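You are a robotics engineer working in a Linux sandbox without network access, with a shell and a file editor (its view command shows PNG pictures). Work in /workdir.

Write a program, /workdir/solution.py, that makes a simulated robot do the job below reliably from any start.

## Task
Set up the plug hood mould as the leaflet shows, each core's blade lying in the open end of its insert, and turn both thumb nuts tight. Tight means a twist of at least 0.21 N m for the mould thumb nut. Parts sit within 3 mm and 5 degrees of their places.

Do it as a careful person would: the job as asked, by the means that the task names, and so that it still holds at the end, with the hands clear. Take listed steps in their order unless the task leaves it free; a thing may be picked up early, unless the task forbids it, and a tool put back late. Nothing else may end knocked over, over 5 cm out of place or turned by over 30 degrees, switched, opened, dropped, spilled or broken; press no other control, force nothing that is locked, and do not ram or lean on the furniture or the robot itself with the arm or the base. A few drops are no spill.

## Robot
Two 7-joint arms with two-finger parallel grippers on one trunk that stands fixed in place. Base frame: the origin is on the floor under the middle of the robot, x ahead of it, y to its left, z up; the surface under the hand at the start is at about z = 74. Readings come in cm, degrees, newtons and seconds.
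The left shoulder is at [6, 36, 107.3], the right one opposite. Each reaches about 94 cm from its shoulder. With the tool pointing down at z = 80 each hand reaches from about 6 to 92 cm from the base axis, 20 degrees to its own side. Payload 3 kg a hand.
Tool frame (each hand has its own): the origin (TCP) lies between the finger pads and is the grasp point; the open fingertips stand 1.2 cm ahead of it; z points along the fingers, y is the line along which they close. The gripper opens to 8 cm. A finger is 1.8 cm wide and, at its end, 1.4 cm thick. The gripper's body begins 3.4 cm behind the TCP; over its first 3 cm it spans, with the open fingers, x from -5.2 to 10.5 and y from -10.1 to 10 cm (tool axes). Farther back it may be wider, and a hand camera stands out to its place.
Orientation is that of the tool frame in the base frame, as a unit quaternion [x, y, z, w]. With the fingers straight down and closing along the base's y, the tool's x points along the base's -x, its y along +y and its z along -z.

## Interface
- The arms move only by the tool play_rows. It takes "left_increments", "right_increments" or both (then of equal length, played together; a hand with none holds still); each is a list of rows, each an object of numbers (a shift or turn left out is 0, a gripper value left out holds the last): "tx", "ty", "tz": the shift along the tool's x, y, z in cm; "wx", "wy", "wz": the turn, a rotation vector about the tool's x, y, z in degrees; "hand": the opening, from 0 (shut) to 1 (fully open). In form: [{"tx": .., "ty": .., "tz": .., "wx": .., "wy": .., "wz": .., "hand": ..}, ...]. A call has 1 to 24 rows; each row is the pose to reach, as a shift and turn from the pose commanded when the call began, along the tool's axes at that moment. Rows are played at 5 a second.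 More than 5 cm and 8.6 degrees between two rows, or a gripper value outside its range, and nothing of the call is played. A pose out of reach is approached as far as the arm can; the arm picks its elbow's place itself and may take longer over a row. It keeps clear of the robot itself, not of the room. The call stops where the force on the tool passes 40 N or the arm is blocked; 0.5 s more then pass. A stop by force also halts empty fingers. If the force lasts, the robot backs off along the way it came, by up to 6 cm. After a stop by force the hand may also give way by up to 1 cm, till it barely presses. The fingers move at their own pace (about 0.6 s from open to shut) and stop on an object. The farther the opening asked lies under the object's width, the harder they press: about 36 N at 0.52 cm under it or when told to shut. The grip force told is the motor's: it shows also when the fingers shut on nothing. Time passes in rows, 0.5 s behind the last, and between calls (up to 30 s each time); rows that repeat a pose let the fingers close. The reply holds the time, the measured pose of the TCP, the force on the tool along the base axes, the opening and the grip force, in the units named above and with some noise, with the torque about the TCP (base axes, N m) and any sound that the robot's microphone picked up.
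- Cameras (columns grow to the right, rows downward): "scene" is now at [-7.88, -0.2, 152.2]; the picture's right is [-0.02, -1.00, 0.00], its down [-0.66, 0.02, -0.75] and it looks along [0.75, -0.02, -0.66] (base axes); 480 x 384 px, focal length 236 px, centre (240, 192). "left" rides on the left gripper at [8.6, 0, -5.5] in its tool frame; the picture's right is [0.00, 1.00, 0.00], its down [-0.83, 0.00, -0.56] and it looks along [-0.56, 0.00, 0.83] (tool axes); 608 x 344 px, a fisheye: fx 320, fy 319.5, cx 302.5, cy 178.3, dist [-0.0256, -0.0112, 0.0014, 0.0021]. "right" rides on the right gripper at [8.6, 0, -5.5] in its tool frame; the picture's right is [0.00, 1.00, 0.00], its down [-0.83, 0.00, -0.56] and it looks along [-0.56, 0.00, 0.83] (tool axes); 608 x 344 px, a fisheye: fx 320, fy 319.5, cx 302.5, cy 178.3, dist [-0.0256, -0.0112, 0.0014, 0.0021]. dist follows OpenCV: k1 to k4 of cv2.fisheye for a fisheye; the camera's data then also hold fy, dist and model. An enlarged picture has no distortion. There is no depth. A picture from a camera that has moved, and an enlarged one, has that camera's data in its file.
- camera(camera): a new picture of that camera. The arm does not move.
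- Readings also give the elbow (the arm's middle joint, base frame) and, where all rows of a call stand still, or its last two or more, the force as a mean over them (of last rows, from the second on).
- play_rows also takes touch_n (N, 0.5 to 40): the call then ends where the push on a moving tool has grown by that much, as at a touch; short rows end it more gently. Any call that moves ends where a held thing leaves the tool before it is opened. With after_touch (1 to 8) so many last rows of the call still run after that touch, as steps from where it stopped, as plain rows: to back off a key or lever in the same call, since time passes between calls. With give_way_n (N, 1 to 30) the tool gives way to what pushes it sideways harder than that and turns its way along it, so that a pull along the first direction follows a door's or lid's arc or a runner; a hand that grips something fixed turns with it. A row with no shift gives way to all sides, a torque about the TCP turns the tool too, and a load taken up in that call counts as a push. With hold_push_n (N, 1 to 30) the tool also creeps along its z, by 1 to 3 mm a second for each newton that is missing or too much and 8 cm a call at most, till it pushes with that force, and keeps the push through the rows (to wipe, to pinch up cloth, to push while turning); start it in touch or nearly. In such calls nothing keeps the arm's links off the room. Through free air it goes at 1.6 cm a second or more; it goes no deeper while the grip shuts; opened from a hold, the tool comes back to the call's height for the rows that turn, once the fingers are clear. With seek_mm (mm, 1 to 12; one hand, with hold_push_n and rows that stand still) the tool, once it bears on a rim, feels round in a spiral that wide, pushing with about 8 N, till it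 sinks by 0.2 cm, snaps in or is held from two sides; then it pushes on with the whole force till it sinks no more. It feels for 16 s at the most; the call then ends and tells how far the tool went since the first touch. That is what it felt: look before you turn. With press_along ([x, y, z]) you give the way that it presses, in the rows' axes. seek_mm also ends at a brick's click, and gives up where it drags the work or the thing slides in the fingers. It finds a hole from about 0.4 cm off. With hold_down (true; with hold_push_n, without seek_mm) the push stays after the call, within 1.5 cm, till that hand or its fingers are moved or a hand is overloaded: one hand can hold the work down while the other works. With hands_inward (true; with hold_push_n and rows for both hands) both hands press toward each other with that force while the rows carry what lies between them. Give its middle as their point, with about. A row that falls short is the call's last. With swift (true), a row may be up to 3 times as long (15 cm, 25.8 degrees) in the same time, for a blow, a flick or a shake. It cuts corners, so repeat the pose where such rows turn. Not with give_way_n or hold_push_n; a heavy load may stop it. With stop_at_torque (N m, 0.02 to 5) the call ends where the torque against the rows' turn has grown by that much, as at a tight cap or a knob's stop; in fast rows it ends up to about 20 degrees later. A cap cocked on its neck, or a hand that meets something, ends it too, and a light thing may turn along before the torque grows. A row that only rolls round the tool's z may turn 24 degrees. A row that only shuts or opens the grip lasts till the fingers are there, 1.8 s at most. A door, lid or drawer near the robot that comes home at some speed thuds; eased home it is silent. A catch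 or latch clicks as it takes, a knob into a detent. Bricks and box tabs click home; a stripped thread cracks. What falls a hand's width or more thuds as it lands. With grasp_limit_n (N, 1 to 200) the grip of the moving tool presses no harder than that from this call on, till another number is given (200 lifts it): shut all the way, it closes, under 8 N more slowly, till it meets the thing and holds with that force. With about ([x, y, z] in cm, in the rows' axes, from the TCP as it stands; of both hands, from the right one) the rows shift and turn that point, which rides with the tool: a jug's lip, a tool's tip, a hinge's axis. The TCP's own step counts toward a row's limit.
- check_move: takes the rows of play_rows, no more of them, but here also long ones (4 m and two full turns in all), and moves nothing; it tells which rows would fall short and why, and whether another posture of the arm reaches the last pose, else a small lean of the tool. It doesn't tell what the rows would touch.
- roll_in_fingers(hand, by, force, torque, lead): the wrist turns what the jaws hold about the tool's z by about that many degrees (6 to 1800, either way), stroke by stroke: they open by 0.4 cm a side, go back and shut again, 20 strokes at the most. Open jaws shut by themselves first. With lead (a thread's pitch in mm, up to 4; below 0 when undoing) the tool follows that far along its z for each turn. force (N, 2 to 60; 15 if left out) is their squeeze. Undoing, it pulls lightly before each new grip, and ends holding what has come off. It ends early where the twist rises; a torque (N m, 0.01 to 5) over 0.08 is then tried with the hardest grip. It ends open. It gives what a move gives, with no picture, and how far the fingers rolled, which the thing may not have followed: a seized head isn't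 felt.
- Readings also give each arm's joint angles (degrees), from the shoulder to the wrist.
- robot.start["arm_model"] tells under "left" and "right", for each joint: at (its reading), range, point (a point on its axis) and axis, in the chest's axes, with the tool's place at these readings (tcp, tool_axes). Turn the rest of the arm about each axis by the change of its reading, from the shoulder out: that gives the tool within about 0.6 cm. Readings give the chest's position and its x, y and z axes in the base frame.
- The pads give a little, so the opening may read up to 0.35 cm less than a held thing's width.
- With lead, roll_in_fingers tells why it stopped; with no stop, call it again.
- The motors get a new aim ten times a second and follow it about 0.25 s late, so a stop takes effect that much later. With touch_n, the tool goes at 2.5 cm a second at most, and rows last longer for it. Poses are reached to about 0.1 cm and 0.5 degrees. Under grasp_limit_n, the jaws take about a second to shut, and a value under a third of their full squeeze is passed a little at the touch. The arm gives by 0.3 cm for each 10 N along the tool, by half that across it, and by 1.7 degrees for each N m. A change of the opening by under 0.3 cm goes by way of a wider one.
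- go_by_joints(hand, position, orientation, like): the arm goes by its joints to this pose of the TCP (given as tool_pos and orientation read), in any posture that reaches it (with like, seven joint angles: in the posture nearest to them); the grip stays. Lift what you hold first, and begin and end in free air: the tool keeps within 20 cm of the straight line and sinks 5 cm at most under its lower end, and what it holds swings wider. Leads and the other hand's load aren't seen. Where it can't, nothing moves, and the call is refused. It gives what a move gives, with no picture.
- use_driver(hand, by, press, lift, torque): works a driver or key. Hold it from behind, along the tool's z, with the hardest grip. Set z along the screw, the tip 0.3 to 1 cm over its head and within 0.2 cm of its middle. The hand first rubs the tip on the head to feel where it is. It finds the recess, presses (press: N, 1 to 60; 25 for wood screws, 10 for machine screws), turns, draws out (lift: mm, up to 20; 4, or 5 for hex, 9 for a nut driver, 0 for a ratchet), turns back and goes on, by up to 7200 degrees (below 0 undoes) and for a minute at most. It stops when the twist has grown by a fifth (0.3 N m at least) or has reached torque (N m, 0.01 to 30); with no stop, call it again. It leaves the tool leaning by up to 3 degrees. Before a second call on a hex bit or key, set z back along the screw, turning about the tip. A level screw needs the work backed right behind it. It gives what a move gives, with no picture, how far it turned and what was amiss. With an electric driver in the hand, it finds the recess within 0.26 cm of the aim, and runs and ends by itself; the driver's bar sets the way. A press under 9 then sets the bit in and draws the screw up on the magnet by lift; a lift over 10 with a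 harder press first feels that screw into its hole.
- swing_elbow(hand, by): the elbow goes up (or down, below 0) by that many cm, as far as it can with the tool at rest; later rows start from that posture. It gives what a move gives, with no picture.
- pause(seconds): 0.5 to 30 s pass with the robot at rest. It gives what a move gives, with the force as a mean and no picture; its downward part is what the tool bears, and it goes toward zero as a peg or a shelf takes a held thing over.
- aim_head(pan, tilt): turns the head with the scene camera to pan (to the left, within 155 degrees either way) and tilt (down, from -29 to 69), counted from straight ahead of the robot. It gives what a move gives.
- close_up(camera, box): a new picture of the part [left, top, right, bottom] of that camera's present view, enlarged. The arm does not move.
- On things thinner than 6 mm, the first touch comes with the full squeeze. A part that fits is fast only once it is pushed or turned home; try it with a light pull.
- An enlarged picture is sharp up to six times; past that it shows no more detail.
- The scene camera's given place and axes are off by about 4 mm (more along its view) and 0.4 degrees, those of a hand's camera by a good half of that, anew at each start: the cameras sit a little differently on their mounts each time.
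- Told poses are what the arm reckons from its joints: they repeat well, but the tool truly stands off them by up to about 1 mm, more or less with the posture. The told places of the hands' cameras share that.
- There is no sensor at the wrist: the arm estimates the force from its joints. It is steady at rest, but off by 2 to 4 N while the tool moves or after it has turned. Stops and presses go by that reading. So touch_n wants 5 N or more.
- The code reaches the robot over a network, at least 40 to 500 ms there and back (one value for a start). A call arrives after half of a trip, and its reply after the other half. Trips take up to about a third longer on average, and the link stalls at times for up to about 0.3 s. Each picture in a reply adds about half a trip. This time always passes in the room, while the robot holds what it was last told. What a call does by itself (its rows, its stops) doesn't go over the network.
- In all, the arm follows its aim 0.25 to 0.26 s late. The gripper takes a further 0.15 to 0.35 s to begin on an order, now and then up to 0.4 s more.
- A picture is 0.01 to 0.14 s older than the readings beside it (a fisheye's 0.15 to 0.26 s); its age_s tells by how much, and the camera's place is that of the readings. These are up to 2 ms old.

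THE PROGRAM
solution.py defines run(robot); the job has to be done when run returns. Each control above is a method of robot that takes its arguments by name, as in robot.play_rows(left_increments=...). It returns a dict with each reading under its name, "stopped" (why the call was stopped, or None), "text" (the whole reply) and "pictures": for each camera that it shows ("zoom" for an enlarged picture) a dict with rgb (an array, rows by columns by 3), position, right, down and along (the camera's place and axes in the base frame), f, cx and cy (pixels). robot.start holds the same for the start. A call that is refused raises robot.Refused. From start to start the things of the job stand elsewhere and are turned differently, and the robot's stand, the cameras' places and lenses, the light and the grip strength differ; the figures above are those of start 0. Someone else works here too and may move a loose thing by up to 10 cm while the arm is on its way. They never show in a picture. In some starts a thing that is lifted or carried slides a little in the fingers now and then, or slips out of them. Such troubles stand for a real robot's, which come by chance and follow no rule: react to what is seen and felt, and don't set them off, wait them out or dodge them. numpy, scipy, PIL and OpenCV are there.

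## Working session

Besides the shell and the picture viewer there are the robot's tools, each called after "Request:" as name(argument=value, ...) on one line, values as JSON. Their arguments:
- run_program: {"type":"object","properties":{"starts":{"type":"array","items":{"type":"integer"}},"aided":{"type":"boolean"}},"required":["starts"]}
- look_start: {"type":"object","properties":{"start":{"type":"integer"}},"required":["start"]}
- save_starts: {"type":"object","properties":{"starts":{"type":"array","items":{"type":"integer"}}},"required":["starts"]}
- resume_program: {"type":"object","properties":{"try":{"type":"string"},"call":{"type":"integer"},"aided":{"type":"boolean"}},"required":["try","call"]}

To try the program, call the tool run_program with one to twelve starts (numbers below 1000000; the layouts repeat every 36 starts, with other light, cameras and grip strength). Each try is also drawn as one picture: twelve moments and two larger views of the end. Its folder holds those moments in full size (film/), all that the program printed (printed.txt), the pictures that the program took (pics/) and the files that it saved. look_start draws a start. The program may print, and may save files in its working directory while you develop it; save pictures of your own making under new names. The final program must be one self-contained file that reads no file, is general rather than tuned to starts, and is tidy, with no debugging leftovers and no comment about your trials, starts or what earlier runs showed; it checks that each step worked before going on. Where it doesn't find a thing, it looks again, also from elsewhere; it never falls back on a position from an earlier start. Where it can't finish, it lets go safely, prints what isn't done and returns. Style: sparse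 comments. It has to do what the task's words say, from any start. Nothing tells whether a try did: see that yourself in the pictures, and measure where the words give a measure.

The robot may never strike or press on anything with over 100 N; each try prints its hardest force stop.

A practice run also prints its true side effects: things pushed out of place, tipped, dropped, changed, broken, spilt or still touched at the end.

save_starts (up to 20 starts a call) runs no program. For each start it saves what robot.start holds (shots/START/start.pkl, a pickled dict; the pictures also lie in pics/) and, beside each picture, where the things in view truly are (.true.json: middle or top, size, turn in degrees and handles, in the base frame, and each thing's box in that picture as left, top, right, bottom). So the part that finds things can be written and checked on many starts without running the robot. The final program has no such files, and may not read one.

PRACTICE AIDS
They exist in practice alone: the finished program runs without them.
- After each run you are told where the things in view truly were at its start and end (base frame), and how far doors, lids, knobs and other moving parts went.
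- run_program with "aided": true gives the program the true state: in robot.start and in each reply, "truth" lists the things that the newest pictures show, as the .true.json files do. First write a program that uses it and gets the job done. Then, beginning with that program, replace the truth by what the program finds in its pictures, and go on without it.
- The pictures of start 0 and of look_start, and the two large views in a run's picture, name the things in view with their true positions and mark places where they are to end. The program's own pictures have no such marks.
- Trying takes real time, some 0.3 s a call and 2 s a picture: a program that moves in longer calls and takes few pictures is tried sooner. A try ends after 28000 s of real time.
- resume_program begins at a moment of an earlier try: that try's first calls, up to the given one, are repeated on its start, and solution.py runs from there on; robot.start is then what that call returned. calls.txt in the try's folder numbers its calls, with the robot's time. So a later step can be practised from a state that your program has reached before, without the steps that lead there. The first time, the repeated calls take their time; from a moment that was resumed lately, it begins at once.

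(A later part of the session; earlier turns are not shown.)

View /workdir/runs/031_start244/film.png

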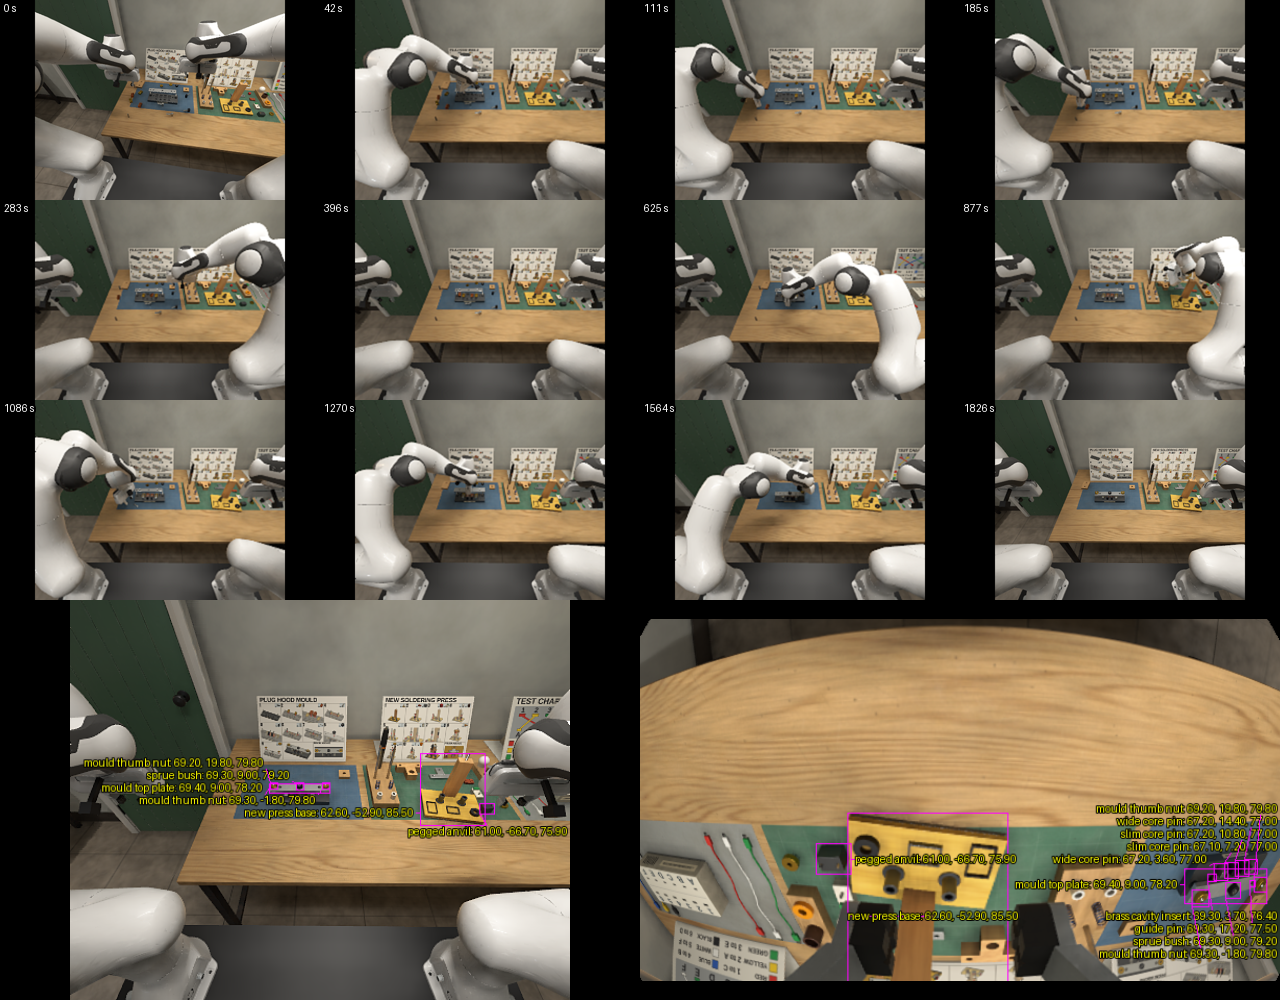

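```bash
cd /workdir && ls && wc -l src/*.py && cat src/a_head.py src/b_shape.py
```

```text
pics
runs
shots
solution.py
src
start0
tmp
tools
    90 src/a_head.py
   227 src/b_shape.py
   252 src/c_vision.py
   152 src/d_find.py
   217 src/e_arm.py
   399 src/f_plan.py
   289 src/g_job.py
   280 src/h_run.py
   162 src/z_dev.py
  2068 total
"""Sets up the plug hood mould. Lengths are in cm, poses are 4x4 matrices in the base frame."""
import itertools
from collections import Counter, namedtuple

import cv2
import numpy as np
from scipy.optimize import least_squares
from scipy.spatial import ConvexHull, KDTree
from scipy.spatial.transform import Rotation

UP = np.array([0.0, 0.0, 1.0])
BENCH_HEIGHT = 74.0


class Setback(Exception):
    """A step did not work out."""


# ---------------------------------------------------------------- poses

def shift(x=0.0, y=0.0, z=0.0):
    pose = np.eye(4)
    pose[:3, 3] = x, y, z
    return pose


def turn(axis, degrees):
    c, s = np.cos(np.radians(degrees)), np.sin(np.radians(degrees))
    i, j = {"x": (1, 2), "y": (2, 0), "z": (0, 1)}[axis]
    pose = np.eye(4)
    pose[i, i], pose[i, j], pose[j, i], pose[j, j] = c, -s, s, c
    return pose


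def twist(step):
    pose = shift(*step[:3])
    pose[:3, :3] = cv2.Rodrigues(np.array(step[3:], float))[0]
    return pose


def untwist(pose):
    return np.r_[pose[:3, 3], Rotation.from_matrix(pose[:3, :3]).as_rotvec()]


def inverse(pose):
    out = np.eye(4)
    out[:3, :3] = pose[:3, :3].T
    out[:3, 3] = -pose[:3, 3] @ pose[:3, :3]
    return out


def carry(pose, points):
    return np.asarray(points, float) @ pose[:3, :3].T + pose[:3, 3]


def heading(pose):
    return np.degrees(np.arctan2(pose[1, 0], pose[0, 0]))


def wrap(degrees):
    return (degrees + 180) % 360 - 180


def unit(vectors):
    return vectors / (np.linalg.norm(vectors, axis=-1, keepdims=True) + 1e-12)


def angle_between(a, b):
    return np.degrees(np.arccos(np.clip(unit(a) @ unit(b), -1, 1)))


def separation(a, b):
    """The distance and the angle between two poses."""
    step = untwist(inverse(a) @ b)
    return np.linalg.norm(step[:3]), np.degrees(np.linalg.norm(step[3:]))


def swing(a, b):
    """The least rotation vector that turns direction a into b."""
    return unit(np.cross(a, b)) * np.radians(angle_between(a, b))


def about(point, motion):
    return shift(*point) @ motion @ shift(*-np.asarray(point))


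def grid(*axes):
    return np.stack(np.meshgrid(*axes, indexing="ij"), -1).reshape(-1, len(axes)).astype(float)


# ---------------------------------------------------------------- shapes

class Shape:
    """Convex solids, and the edges of them that a camera may see."""

    def __init__(self, spacing=0.16):
        self.spacing = spacing
        self.solids, self.cones, self.sights = [], [], {}
        self.corners = self.points = self.tangents = self.skin = np.zeros((0, 3))
        self.fine = np.zeros(0, bool)

    def _add(self, points, tangents, fine):
        self.points = np.vstack([self.points, points])
        self.tangents = np.vstack([self.tangents, tangents])
        self.fine = np.r_[self.fine, np.full(len(points), fine)]

    def _along(self, a, b):
        a, b = np.asarray(a, float), np.asarray(b, float)
        n = max(1, int(round(np.linalg.norm(b - a) / self.spacing)) - 1)
        return a + np.outer(np.arange(1, n + 1) / (n + 1), b - a), np.tile(unit(b - a), (n, 1))

    def line(self, *corners, fine=False):
        for a, b in zip(corners, corners[1:]):
            self._add(*self._along(a, b), fine)
        return self

    def frame(self, x0, x1, y0, y1, z, fine=False):
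        return self.line((x0, y0, z), (x1, y0, z), (x1, y1, z), (x0, y1, z), (x0, y0, z), fine=fine)

    def ring(self, radius, z, at=(0, 0)):
        a = np.linspace(0, 2 * np.pi, max(12, int(2 * np.pi * radius / self.spacing)), endpoint=False)
        self._add(np.c_[at[0] + radius * np.cos(a), at[1] + radius * np.sin(a), z + 0 * a],
                  np.c_[-np.sin(a), np.cos(a), 0 * a], False)
        return self

    def solid(self, corners):
        corners = np.array(list(corners), float)
        planes = np.unique(ConvexHull(corners).equations.round(6), axis=0)
        self.solids.append((planes[:, :3], -planes[:, 3], corners.min(0), corners.max(0)))
        self.corners = np.vstack([self.corners, corners])
        self.middle = (self.corners.min(0) + self.corners.max(0)) / 2
        self.radius = np.linalg.norm(self.corners - self.middle, axis=1).max()
        return self

    def box(self, x0, x1, y0, y1, z0, z1, edges=True, bevel=0.0):
        self.solid(itertools.product((x0, x1), (y0, y1), (z0, z1)))
        if edges:
            x0, y0, z0, x1, y1, z1 = x0 + bevel, y0 + bevel, z0 + bevel, x1 - bevel, y1 - bevel, z1 - bevel
            self.frame(x0, x1, y0, y1, z0).frame(x0, x1, y0, y1, z1)
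            for x, y in itertools.product((x0, x1), (y0, y1)):
                self.line((x, y, z0), (x, y, z1))
        return self

    def cone(self, r0, r1, z0, z1, at=(0, 0), rims=(True, True)):
        a = np.linspace(0, 2 * np.pi, 20, endpoint=False)
        ends = (r0, z0), (r1, z1)
        self.solid(np.vstack([np.c_[at[0] + r * np.cos(a), at[1] + r * np.sin(a), z + 0 * a] for r, z in ends]))
        self.cones.append((r0, r1, z0, z1, at))
        for shown, (r, z) in zip(rims, ends):
            if shown:
                self.ring(r, z, at)
        return self

    def coloured(self, x0, x1, y0, y1, z0, z1):
        """Marks the region whose colour tells the kind."""
        self.skin = grid(np.linspace(x0, x1, 3), np.linspace(y0, y1, 3), np.linspace(z0, z1, 3))
        return self

    def hides(self, points, eye, grow=-0.04):
        hidden = np.zeros(len(points), bool)
        for normals, offsets, _, _ in self.solids:
            rate = (eye - points) @ normals.T + 1e-12
            t = (offsets + grow - points @ normals.T) / rate
            hidden |= np.where(rate < 0, t, 0).max(1) < np.minimum(np.where(rate > 0, t, 1).min(1), 1)
        return hidden

    def gap(self, points, limit):
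        """The least distance from the points, up to limit; below 0 inside."""
        for normals, offsets, low, high in self.solids:
            near = points[((points > low - limit) & (points < high + limit)).all(1)]
            if len(near):
                outside = np.linalg.norm(np.maximum(np.maximum(low - near, near - high), 0), axis=1)
                faces = (near @ normals.T - offsets).max(1)
                limit = min(limit, np.where(outside > 0, np.maximum(outside, faces), faces).min())
        return limit

    def outline(self, eye):
        """Edge points in sight from eye (shape frame), their tangents, and which of them are fine detail."""
        points, tangents = [self.points], [self.tangents]
        for r0, r1, z0, z1, at in self.cones:
            dx, dy = eye[0] - at[0], eye[1] - at[1]
            ratio = (r0 + (r1 - r0) * (eye[2] - z0) / (z1 - z0)) / (np.hypot(dx, dy) + 1e-9)
            for side in (1, -1) if abs(ratio) < 1 else ():
                a = np.arctan2(dy, dx) + side * np.arccos(ratio)
                p, t = self._along(*[(at[0] + r * np.cos(a), at[1] + r * np.sin(a), z) for r, z in ((r0, z0), (r1, z1))])
                points.append(p)
                tangents.append(t)
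        points, tangents = np.vstack(points), np.vstack(tangents)
        fine = np.r_[self.fine, np.zeros(len(points) - len(self.fine), bool)]
        keep = ~self.hides(points, eye) & (np.abs((unit(eye - points) * tangents).sum(1)) < 0.96)
        return points[keep], tangents[keep], fine[keep]

    def sketch(self, eye):
        """A thinned outline for searching, kept for like directions of view."""
        way = eye - self.middle
        key = (*np.round(6 * unit(way)).astype(int), np.linalg.norm(way) > 45)
        if key not in self.sights:
            points, tangents, fine = self.outline(eye)
            some = np.flatnonzero(~fine)
            some = some[np.linspace(0, len(some) - 1, min(len(some), int(36 + 8 * self.radius))).astype(int)]
            self.sights[key] = points[some], tangents[some]
        return self.sights[key]


ROW_X, SOCKET_X, SLAB_TOP, FLOOR, SPACER_TOP, STUD_TOP = 1.3, -2.6, 2.37, 1.4, 3.77, 7.2
POCKET_Y, PIN_Y, STUD_Y, PLATE_TOP, THREAD_PITCH = (1.8, 5.4), 8.2, 10.8, 5.0, 0.125


def insert_shape(cavity, notch, floor):
    s = Shape().box(-2, 2, -1.2, 1.2, 0, floor, False).frame(-1.97, 1.97, -1.17, 1.17, 0.03)
    s.box(1, 2, -1.2, 1.2, 0, 1.83, False).box(-2, -1.6, -1.2, 1.2, 0, 1.73, False)
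    for k in (-1, 1):
        s.box(-2, 2, k * cavity, k * 1.2, 0, 2, False).box(1, 2, k * 0.17, k * 1.2, 0, 2, False)
        s.line((-1.97, k * notch, 1.97), (-1.97, k * 1.17, 1.97), (1.97, k * 1.17, 1.97), (1.97, k * notch, 1.97))
        s.line((1.97, k * notch, 2), (1.97, k * 0.17, 2), (1, k * 0.17, 2), (1, k * cavity, 2), (-1.6, k * cavity, 2),
               (-1.6, k * notch, 2), (-2, k * notch, 2), fine=True)
        for x in (-1.97, 1.97):
            s.line((x, k * 1.17, 0), (x, k * 1.17, 2))
    s.frame(-1.6, 1, -cavity, cavity, floor, True).frame(-2, -1.6, -notch, notch, 1.73, True)
    return s.coloured(-1.5, 1.5, -0.8, 0.8, 1.5, 1.9)


def core_shape(blade):
    s = Shape().box(-0.8, 0.8, -0.8, 0.8, 0, 3.2, bevel=0.025).box(0.8, 4.4, -blade, blade, 1.75, 2.23, bevel=0.015)
    return s.coloured(-0.45, 0.45, -0.45, 0.45, 0.8, 2.8)


def plate_shape():
    s = Shape(0.3).box(-2.2, 2.2, -12.5, 12.5, 0.4, 1.6, bevel=0.025).ring(0.74, 1.58)
    s.box(-2, 2, -6.6, 6.6, 0, 0.4, False)
    for k, z in itertools.product((-1, 1), (0.42, 1.58)):
        s.ring(0.67, z, (0, k * PIN_Y)).ring(0.51, z, (0, k * STUD_Y))
    for k, pocket, rib in itertools.product((-1, 1), POCKET_Y, (-1.2, -0.9, 0.9, 1.2)):
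        s.line((-2, k * pocket + rib, 0), (2, k * pocket + rib, 0))
    return s.coloured(-1.5, 1.5, -10, 6, 1.2, 1.6)


def bolster_shape():
    s = Shape(0.3).box(-4.5, 4.5, -12.5, 12.5, 0, 2.4, bevel=0.025)
    for k in (-1, 1):
        for y in POCKET_Y:
            s.frame(ROW_X - 2.06, ROW_X + 2.06, k * y - 1.26, k * y + 1.26, SLAB_TOP)
            s.frame(SOCKET_X - 0.86, SOCKET_X + 0.86, k * y - 0.86, k * y + 0.86, SLAB_TOP)
        stud = ROW_X, k * STUD_Y
        s.ring(0.64, SLAB_TOP, (ROW_X, k * PIN_Y)).cone(1.1, 1.1, 2.4, SPACER_TOP, stud)
        s.cone(0.4, 0.4, SPACER_TOP, STUD_TOP - 0.05, stud, (False, False)).ring(0.31, STUD_TOP, stud)
    return s.coloured(-4.1, -3.8, -11, 11, 2.3, 2.4)


def rack_shape():
    s = Shape(0.5).box(-13, 13, -5.1, 5.1, 0, 3)
    s.cone(0.85, 0.85, 3, 13, (10, 0), (True, False)).cone(1.35, 1.35, 13, 24, (10, 0), (False, False))
    for y in (-2.8, 2.8):
        s.cone(1.05, 1.05, 3, 5.6, (-10, y)).cone(0.95, 0.95, 3, 7, (-4, y)).cone(0.6, 0.6, 3, 20, (2.5, y))
    return s


SHAPES = {
    "brass insert": insert_shape(0.8, 0.63, 1.4),
    "copper insert": insert_shape(0.53, 0.4, 1.6),
    "wide core": core_shape(0.58),
    "slim core": core_shape(0.33),
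    "guide pin": Shape().cone(0.54, 0.6, 0, 0.1, rims=(True, False)).cone(0.6, 0.6, 0.1, 3.55, rims=(False, False))
    .cone(0.6, 0.39, 3.55, 4.2, rims=(False, True)).coloured(-0.2, 0.2, -0.2, 0.2, 1.5, 3.8),
    "top plate": plate_shape(),
    "sprue bush": Shape().cone(0.68, 0.68, 0, 1.1, rims=(True, False)).cone(1.39, 1.39, 1.1, 2.45)
    .ring(0.66, 2.5).ring(0.29, 2.5).coloured(-0.8, 0.8, -0.8, 0.8, 1.4, 2),
    "thumb nut": Shape().cone(0.79, 0.79, 0, 0.53).cone(1.5, 1.5, 0.53, 1.57)
    .ring(0.46, 1.6).ring(0.46, 0).coloured(-0.85, 0.85, -0.85, 0.85, 1.2, 1.5),
    "bolster": bolster_shape(),
    "pin block": Shape(0.3).box(-5, 5, -3, 3, 0, 1.8).ring(0.7, 1.8, (2.8, 0)).ring(0.7, 1.8, (-2.8, 0)),
    "bush block": Shape(0.3).box(-2.5, 2.5, -2.5, 2.5, 0, 1.6).ring(0.75, 1.6),
    "rack": rack_shape(),
    "leaflet": Shape(0.6).solid((x, y, z) for x, z in ((0, 0), (14.9, 25.8), (15.5, 0)) for y in (-21, 21))
    .line((7, -21, 12.15), (0, -21, 0), (0, 21, 0), (7, 21, 12.15)),
}
PARTS = {"brass insert": 2, "copper insert": 2, "wide core": 2, "slim core": 2, "guide pin": 2, "top plate": 1,
         "sprue bush": 1, "thumb nut": 2}
ROUND = ("guide pin", "sprue bush", "thumb nut")

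# The ways in which each part can come to rest; upright comes first.
INSERT_RESTS = [("x", 0), ("x", 90), ("x", -90), ("x", 180), ("y", 90), ("y", -90)]
CORE_RESTS = [("x", 0), ("y", 26), ("x", 90), ("x", -90), ("y", -90), ("y", 180), ("y", 165)]
RESTS = {"brass insert": INSERT_RESTS, "copper insert": INSERT_RESTS, "wide core": CORE_RESTS, "slim core": CORE_RESTS,
         "guide pin": [("y", 0), ("y", 90), ("y", 180)], "sprue bush": [("y", 0), ("y", 90), ("y", 57), ("y", 180)],
         "thumb nut": [("y", 0), ("y", 180), ("y", 90)], "top plate": [("y", tilt) for tilt in (0, 35, -35, 90, -90, 180)]}
DECKS = {"bolster": 2.4, "top plate": 1.6, "pin block": 1.8, "bush block": 1.6, "rack": 3}  # tops that a part may land on


class Thing:
    def __init__(self, kind, pose, score=0.0):
        self.kind, self.pose, self.shape = kind, pose, SHAPES[kind]
        self.score, self.evidence, self.middle = score, 0.0, carry(pose, self.shape.middle)
        corners = carry(pose, self.shape.corners)
        self.low, self.high = corners.min(0), corners.max(0)

    @property
    def tilt(self):
        return angle_between(self.pose[:3, 2], UP)

    def gap(self, points, limit):
        near = points[np.linalg.norm(points - self.middle, axis=1) < self.shape.radius + max(limit, 0)]
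        return self.shape.gap(carry(inverse(self.pose), near), limit) if len(near) else limit

    def hides(self, points, eye, grow):
        back = inverse(self.pose)
        return self.shape.hides(carry(back, points), carry(back, eye), grow)


def resting(kind, attitude):
    """The pose with that attitude in which the thing's middle is over the origin and it rests on z = 0."""
    shape, pose = SHAPES[kind], attitude.copy()
    pose[:3, 3] = 0
    x, y, _ = carry(pose, shape.middle)
    return shift(-x, -y, -carry(pose, shape.corners)[:, 2].min()) @ pose
```

```bash
cd /workdir && cat src/g_job.py
```

```text
# ---------------------------------------------------------------- looking round

LOOKALIKES = {"brass insert": "copper insert", "copper insert": "brass insert", "wide core": "slim core",
              "slim core": "wide core", "thumb nut": "sprue bush", "sprue bush": "thumb nut"}


def flattened(thing, level):
    return Thing(thing.kind, shift(*thing.pose[:2, 3], level) @ turn("z", heading(thing.pose)), thing.score)


class Scout(Bench):
    """Moves the hands about and finds the things."""

    def __init__(self, robot):
        super().__init__([Arm(robot, "left"), Arm(robot, "right")])
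        self.robot, self.head_mend, self.bound_for = robot, None, None
        self.load = None  # the held part, posed in the tool's frame
        self.inspected, self.decoys = [], []

    def travel(self, arm, goal, opening=None):
        if self.active not in (None, arm):
            self.park()
        self.active, self.bound_for = arm, goal
        near = np.vstack([fingers(arm.opening)[::3], fingers(opening or arm.opening)[1::3]])
        if self.load:
            near = np.vstack([near, carry(self.load.pose, np.vstack([self.load.shape.corners, self.load.shape.points]))])
        stopped = arm.play(self.route(arm, goal, near) + [goal] * 2, opening)
        distance, angle = separation(arm.pose, goal)
        if stopped or distance > 1 or angle > 5:
            raise Setback(stopped or "the arm fell short")
        arm.raise_elbow()

    def park(self):
        arm = self.active
        if not arm:
            return
        try:
            self.travel(arm, arm.home)
        except Setback:
            arm.feel(shift(z=max(arm.home[2, 3] - arm.pose[2, 3], 0)) @ arm.pose, 0.5, 15)
        if separation(arm.pose, arm.home)[0] > 3 or abs(arm.joints[2]) > 0.8:
            arm.unwind()
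        self.active = None

    def overview(self):
        lens = self.robot.start["pictures"]["scene"]
        size = np.array(lens["rgb"].shape[1::-1]) * lens["f"] / 1060
        middles = grid([0, -0.95, 0.95], [-0.46, 0.47]) * size + (lens["cx"], lens["cy"])
        boxes = [np.r_[at - size / 2, at + size / 2].tolist() for at in middles]
        return stitch([self.robot.close_up(camera="scene", box=box)["pictures"]["zoom"] for box in boxes])

    def begin(self):
        """Finds the bolster, calibrates the three cameras on it, and then finds the parts."""
        self.park()
        for arm in self.arms:
            arm.play(between(arm.pose, arm.home, 4))
        self.robot.aim_head(pan=(0, 12, -12)[len(self.setbacks) % 3], tilt=46)
        picture = self.overview()
        view, ahead = View(picture), np.array([66, 0, self.level])
        sighting = (find_fixture(view, "bolster", range(-30, 31, 2), ahead, (24, 36), rise=0.5)
                    or find_fixture(view, "bolster", range(0, 360, 2), ahead, (36, 60), rise=0.5))
        if not sighting:
            raise Setback("the bolster is not in sight")
        self.bolster = flattened(sighting, self.level)
        self.map_fixtures(view)
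        places = {arm: self.calibrate_hand(arm) for arm in self.arms[::-1]}
        middle = np.mean(list(places.values()), axis=0)
        for arm, place in places.items():
            arm.offset = arm.offset + middle - place
        self.level, self.bolster = middle[2], Thing("bolster", shift(*middle) @ turn("z", heading(self.bolster.pose)))
        self.head_mend, _ = calibrate([view], [sighting], self.bolster, [0.4, 0.4, 0.6] + [0.007] * 3, [0.03] * 3 + [1e-3] * 3)
        self.survey(picture)

    def calibrate_hand(self, arm):
        """Learns how the hand's camera truly sits by looking at the bolster from all round. Gives where that is."""
        views, sightings = [], []
        for yaw, pitch, distance in ((-50, 0, 19), (0, 0, 18), (60, -15, 21), (120, 25, 17)):
            middle = carry(self.bolster.pose, (0, 2 * arm.sign, SLAB_TOP))
            self.travel(arm, arm.facing(middle, distance, -arm.sign * yaw, pitch), 8)
            view = arm.look(middle, 14)
            sighting = find_fixture(view, "bolster", heading(self.bolster.pose) + np.arange(-2, 3), self.bolster.pose[:3, 3],
                                    (2.5, 2.5), rise=0.3, lean=0.005)
            if sighting:
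                views.append(view)
                sightings.append(sighting)
                self.bolster = flattened(sighting, self.level)
        if len(views) < 3:
            raise Setback(f"the {arm.side} hand's camera does not make out the bolster")
        arm.mend, bolster = calibrate(views, sightings, self.bolster, [0.25] * 3 + [0.005] * 3, [1, 1, 0.07, 1e-3, 1e-3, 0.05])
        self.bolster = flattened(bolster, self.level)
        return bolster.pose[:3, 3]

    def map_fixtures(self, view):
        self.fixtures = find_leaflets(view, self.bolster)
        for kind, most, least in (("rack", 18, 0.33), ("pin block", 90, 0.42), ("bush block", 45, 0.45)):
            found = find_fixture(view, kind, heading(self.bolster.pose) + np.arange(-most, most + 1, 3),
                                 carry(self.bolster.pose, (8, -5, 0)), (24, 48), self.standing, least)
            self.fixtures += [found] if found else []

    def follow_bolster(self, view):
        stayed = settle([view], self.bolster, self.seated)
        guesses = scan(view, "bolster", attitudes_of("bolster"), self.bolster.pose[:3, 3], (12, 12))
        best = best_of([stayed] + [settle([view], guess, reaches=COARSE) for guess in best_of(guesses, 4)], 1)[0]
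        distance, angle = separation(best.pose, self.bolster.pose)
        if best.score > 0.3 and (distance > 0.25 or angle > 1):
            self.bolster = flattened(best, self.level)

    def guesses(self, view, kind, rests, centre, half, known, anywhere=False):
        """Where a part may be on the bench or, if anywhere, also on top of the other things or in a seat."""
        surfaces = [(centre, half)]
        for thing in known if anywhere else ():
            if thing.kind in DECKS:
                surfaces.append((np.r_[thing.middle[:2], thing.low[2] + DECKS[thing.kind]], (thing.high - thing.low)[:2] / 2))
        found = [thing for at, extent in surfaces for thing in candidates(view, kind, rests, at, extent, known)]
        found += self.lodged(view, kind, known) if anywhere else []
        if anywhere and kind != "top plate" and view.scale(centre) > 15:
            for spot in carry(self.bolster.pose, grid([0], [-8, 0, 8], [SLAB_TOP + 1.2])):
                found += tumbled(view, kind, spot, 4.5, known)
        found = [thing for thing in discounted(view, found, known)
                 if (convincing(thing) or not self.perched(thing) and kind != "top plate")
                 and any(np.hypot(*(thing.middle - arm.pivots[0])[:2]) < 92 for arm in self.arms)]
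        for thing in found:
            strikes = sum(np.linalg.norm(thing.middle - decoy) < 1.2 for decoy in self.decoys)
            thing.score, thing.evidence = thing.score * 0.78 ** strikes, thing.evidence * 0.6 ** strikes
        return found

    def lodged(self, view, kind, known):
        """Fitted guesses for a part that has dropped into one of the empty seats."""
        things = [settle([view], Thing(kind, self.bolster.pose @ seat.pose), known) for seat in SEATS[len(self.done):]
                  if seat.kind == kind or seat.kind == LOOKALIKES.get(kind) and kind not in ROUND]
        return things + [settle([view], thing, known) for thing in reversals(things)]

    def survey(self, picture, fallen=None):
        """Lists the loose parts. One kind of them may have fallen and lie anyhow."""
        view = View(picture, self.head_mend)
        self.follow_bolster(view)
        self.map_fixtures(view)
        checks = [(thing, settle([view], thing, self.standing)) for thing in self.loose if thing in self.inspected]
        self.loose = [thing for thing, seen in checks if seen.score > 0.4 and separation(thing.pose, seen.pose)[0] < 0.5]
        wanted = Counter(PARTS) - Counter(thing.kind for thing in self.done + self.loose)
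        centre, found = carry(self.bolster.pose, (-2, 0, 0)), []
        for kind in wanted:
            rests = RESTS[kind][:None if kind == fallen else 2 if kind in ("guide pin", "sprue bush") else 1]
            found += self.guesses(view, kind, rests, centre, (36, 42), self.standing + self.loose, kind == fallen)
        self.loose += choose(found, wanted, view.eye)
        note("survey", self.fixtures, view=view, things=self.loose + self.standing)

    def search(self, kind, near):
        """Looks the bench over with the hands' cameras, from the point near outward."""
        spots = carry(self.bolster.pose, grid([-20, -2, 14], [-26, -9, 9, 27], [0]))
        for spot in [np.r_[near[:2], self.level]] + sorted(spots, key=lambda at: np.linalg.norm(at - near)):
            arm = self.arms[int(spot[1] < 0)]
            for pose in (arm.facing(spot, distance, 0, pitch) for distance in (23, 30) for pitch in (25, 10, -5)):
                joints = arm.posture(pose)
                if joints is not None and (self.room(pose, fingers(8), arm.links(joints), self.standing) > 0.9 * ROOMY).all():
                    self.travel(arm, pose, 8)
                    view, known = arm.look(spot, 15), self.standing + self.loose + arm.jaws
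                    found = choose(self.guesses(view, kind, RESTS[kind], spot, (12, 12), known, True), PARTS, view.eye, 0.4)[:1]
                    self.loose += found
                    if found:
                        return True
                    break
        return False

    def inspect(self, arm, thing):
        """Takes a close look at a loose part and notes how it lies."""
        self.loose.remove(thing)
        view = arm.look(thing.middle, min(thing.shape.radius + 3.5, 11))
        blockers, askew = self.standing + arm.jaws, self.perched(thing)
        spots = [np.r_[thing.middle[:2], level] for level in (self.level, thing.low[2])[:1 + askew]]
        bulky = self.fixtures + self.seated + [other for other in self.loose if other.kind in DECKS]
        found = [settle([view], guess, blockers, rise=0.05)
                 for kind in {thing.kind, LOOKALIKES.get(thing.kind, thing.kind)} for rest in RESTS[kind] for spot in spots
                 for guess in clear_of(bulky + [self.bolster] * (spot is spots[0]),
                                       sweep_around(view, kind, attitudes_of(kind, rest), spot, 3, 0.15, 4), 2)]
        found += [settle([view], guess, blockers, rise=0.05) for guess in reversals(found)]
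        found.append(settle([view], thing, blockers, (0.15, 0.1, 0.08), 0.05))
        if askew:
            found += [settle([view], guess, blockers, rise=0.15, lean=0.1) for guess in best_of(found, 3) + [thing]]
            found += self.lodged(view, thing.kind, blockers)
        if thing.kind != "top plate" and (askew or best_of(found, 1)[0].score < 0.55):
            found += tumbled(view, thing.kind, thing.middle, 3.5, blockers + self.loose)
        found = discounted(view, found, blockers + [other for other in self.loose if other.kind in DECKS])
        for pin in found if thing.kind == "guide pin" else ():
            if pin.tilt > 10:
                pin.score = pin_score(view, pin, blockers)
            if agree(pin, thing):
                pin.score += 0.12  # it mirrors the mat and is faint, but two views agree
                pin.evidence += 0.6 * (pin.tilt < 10)
        found = [guess for guess in found if convincing(guess) or agree(guess, thing) and guess.evidence > 3.8]
        seen = choose(found, PARTS, view.eye, 0.45, 1)
        wanted = [other for other in seen if other.kind == thing.kind][:1]
        for new in seen[:1] + wanted:
            self.loose = [other for other in self.loose if other is not new and not overlap(other, new)] + [new]
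            self.inspected.append(new)
        if not wanted:
            self.decoys.append(thing.middle)
            raise Setback(f"the {thing.kind} is not where it was seen")
        self.refine_neighbours(view, wanted[0], blockers)
        return wanted[0]

    def refine_neighbours(self, view, thing, blockers):
        """Places what stands beside the thing more exactly than the head's camera could."""
        def refined(other):
            if other in self.inspected or other.kind in ("rack", "leaflet") or other.gap(thing.middle[None], 6) >= 6:
                return other
            seen = settle([view], other, [one for one in blockers + self.loose if one is not other], COARSE[1:], 0.05)
            return seen if seen.score > 0.55 and convincing(seen) and np.less(separation(seen.pose, other.pose), (0.6, 5)).all() else other

        self.fixtures, self.loose = [refined(other) for other in self.fixtures], [refined(other) for other in self.loose]

    def regard_load(self, arm, view, blockers, spins=()):
        """Notes how the part sits in the fingers, where it may have slid, or spun as they closed."""
        kind, tool = self.load.kind, arm.pose

        def fitted(pose, spread):
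            def moved(x):
                return tool @ about(UP * PAD, twist(x)) @ inverse(tool) @ pose

            x = adjust(lambda x: [(view, SHAPES[kind], inverse(view.pose) @ moved(x), blockers)], spread, (0.3, 0.2, 0.12, 0.07))
            return Thing(kind, moved(x), support(view, Thing(kind, moved(x)), blockers)[0])

        stayed = fitted(tool @ self.load.pose, [0.08, 0.08, 0.06, 0.008, 0.01, 0.008])
        turned = [tool @ about(UP * PAD, turn("y", angle)) @ self.load.pose for angle in range(-30, 31, 3)]
        turned += [about(carry(tool, UP * PAD), turn("z", angle)) @ tool @ self.load.pose for angle in spins]
        slides = grid(np.arange(-9, 10) * 0.1, [0], np.arange(-9, 10) * 0.1) @ tool[:3, :3].T
        guesses = best_of([guess for pose in turned for guess in sweep(view, kind, [pose], slides, 0.1)], 4) + [stayed]
        slid = best_of([fitted(guess.pose, [0.3, 0.08, 0.3, 0.01, 0.04, 0.01]) for guess in guesses], 1)[0]
        doubt = angle_between(slid.pose[:3, 2], stayed.pose[:3, 2]) / 250
        best = slid if slid.score - doubt > max(1.15 * stayed.score + 0.04, 0.48) else stayed
        note("load", inverse(tool) @ stayed.pose @ inverse(self.load.pose), stayed.score, "slid" + "!" * (best is slid),
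             inverse(tool) @ slid.pose @ inverse(self.load.pose), slid.score, best, view=view, things=[best])
        if best.score > 0.3:
            self.load = Thing(kind, inverse(tool) @ best.pose)
        return best.score

    def locate_mould(self, view, seat, blockers):
        """The pose of the bolster as the picture shows it round the seat, or None."""
        mould = [self.bolster] + self.seated
        base = mould.pop(-1 if seat.kind == "sprue bush" else 0)
        spot, blockers = carry(self.bolster.pose @ seat.pose, UP * seat.depth), mould + blockers

        def score(x):
            return support(view, Thing(base.kind, about(spot, twist(x)) @ base.pose), blockers)[0]

        def fitted(start):
            return adjust(lambda x: [(view, base.shape, inverse(view.pose) @ about(spot, twist(x)) @ base.pose, blockers)],
                          [0.2, 0.2, 0.06, 0.002, 0.002, 0.006], (0.35, 0.25, 0.15, 0.1, 0.07), start)

        x, slides = fitted(np.zeros(6)), np.arange(-7, 8) * 0.1
        if score(x) < 0.62:
            x = max(x, fitted(max(grid(slides, slides, [0], [0], [0], [0]), key=score)), key=score)
        note("aim", twist(x), np.array([score(x), 1]), view=view, things=[blockers[-1], Thing(base.kind, about(spot, twist(x)) @ base.pose)])
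        return about(spot, twist(x * (1, 1, 1, 0, 0, 1))) @ self.bolster.pose if score(x) > 0.38 else None

    def aim(self, arm, seat):
        """Looks at the held part and its seat together. Gives the pose of the bolster as this hand sees it."""
        def part():
            return Thing(seat.kind, arm.pose @ self.load.pose) if self.load else self.due

        view = arm.look(carry(part().pose, (0, 0, 0.3)), 7)
        if self.load and self.regard_load(arm, view, [self.bolster] + self.seated + arm.jaws) < 0.3:
            raise Setback(f"the {seat.kind} sits badly in the fingers")
        mould = self.locate_mould(view, seat, arm.jaws + [part()])
        if mould is None and seat.kind == "top plate":
            arm.glide(shift(*-5 * self.bolster.pose[:3, 0]) @ arm.pose, 1)  # the plate itself may block the view
            mould = self.locate_mould(arm.look(self.due.middle, 8), seat, arm.jaws + [part()])
        if mould is None:
            raise Setback("the bolster is not where it was seen")
        return mould

    def view_seat(self, arm, seat):
        """Looks at a part that was let go in its seat. Gives whether it sits there, and the part as seen, if at all."""
        expected, blockers = self.due, [self.bolster] + self.seated + arm.jaws
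        view = arm.look(expected.middle, min(expected.shape.radius + 3, 11))
        mould = self.locate_mould(view, seat, arm.jaws + [expected])
        if mould is not None:
            expected = Thing(seat.kind, mould @ seat.pose)
        there = settle([view], expected, blockers, (0.2, 0.12, 0.08))
        astray = [settle([view], Thing(seat.kind, shift(z=rise) @ expected.pose), blockers, rise=0.1, lean=0.05) for rise in (0.5, 1)]
        astray = [thing for thing in astray if np.linalg.norm(np.cross(thing.middle - there.middle, unit(there.middle - view.eye))) > 0.2]
        astray += [settle([view], thing, blockers) for thing in reversals([there])]
        best = max([there] + astray, key=lambda thing: thing.score * (1.15 if thing is there else 1))
        note("seat", there, there.middle - expected.middle, astray, view=view, things=[best])
        if best.score < 0.25:
            return False, None
        return best is there and np.linalg.norm(there.middle - expected.middle) < min(0.27, there.score - 0.33), best
```

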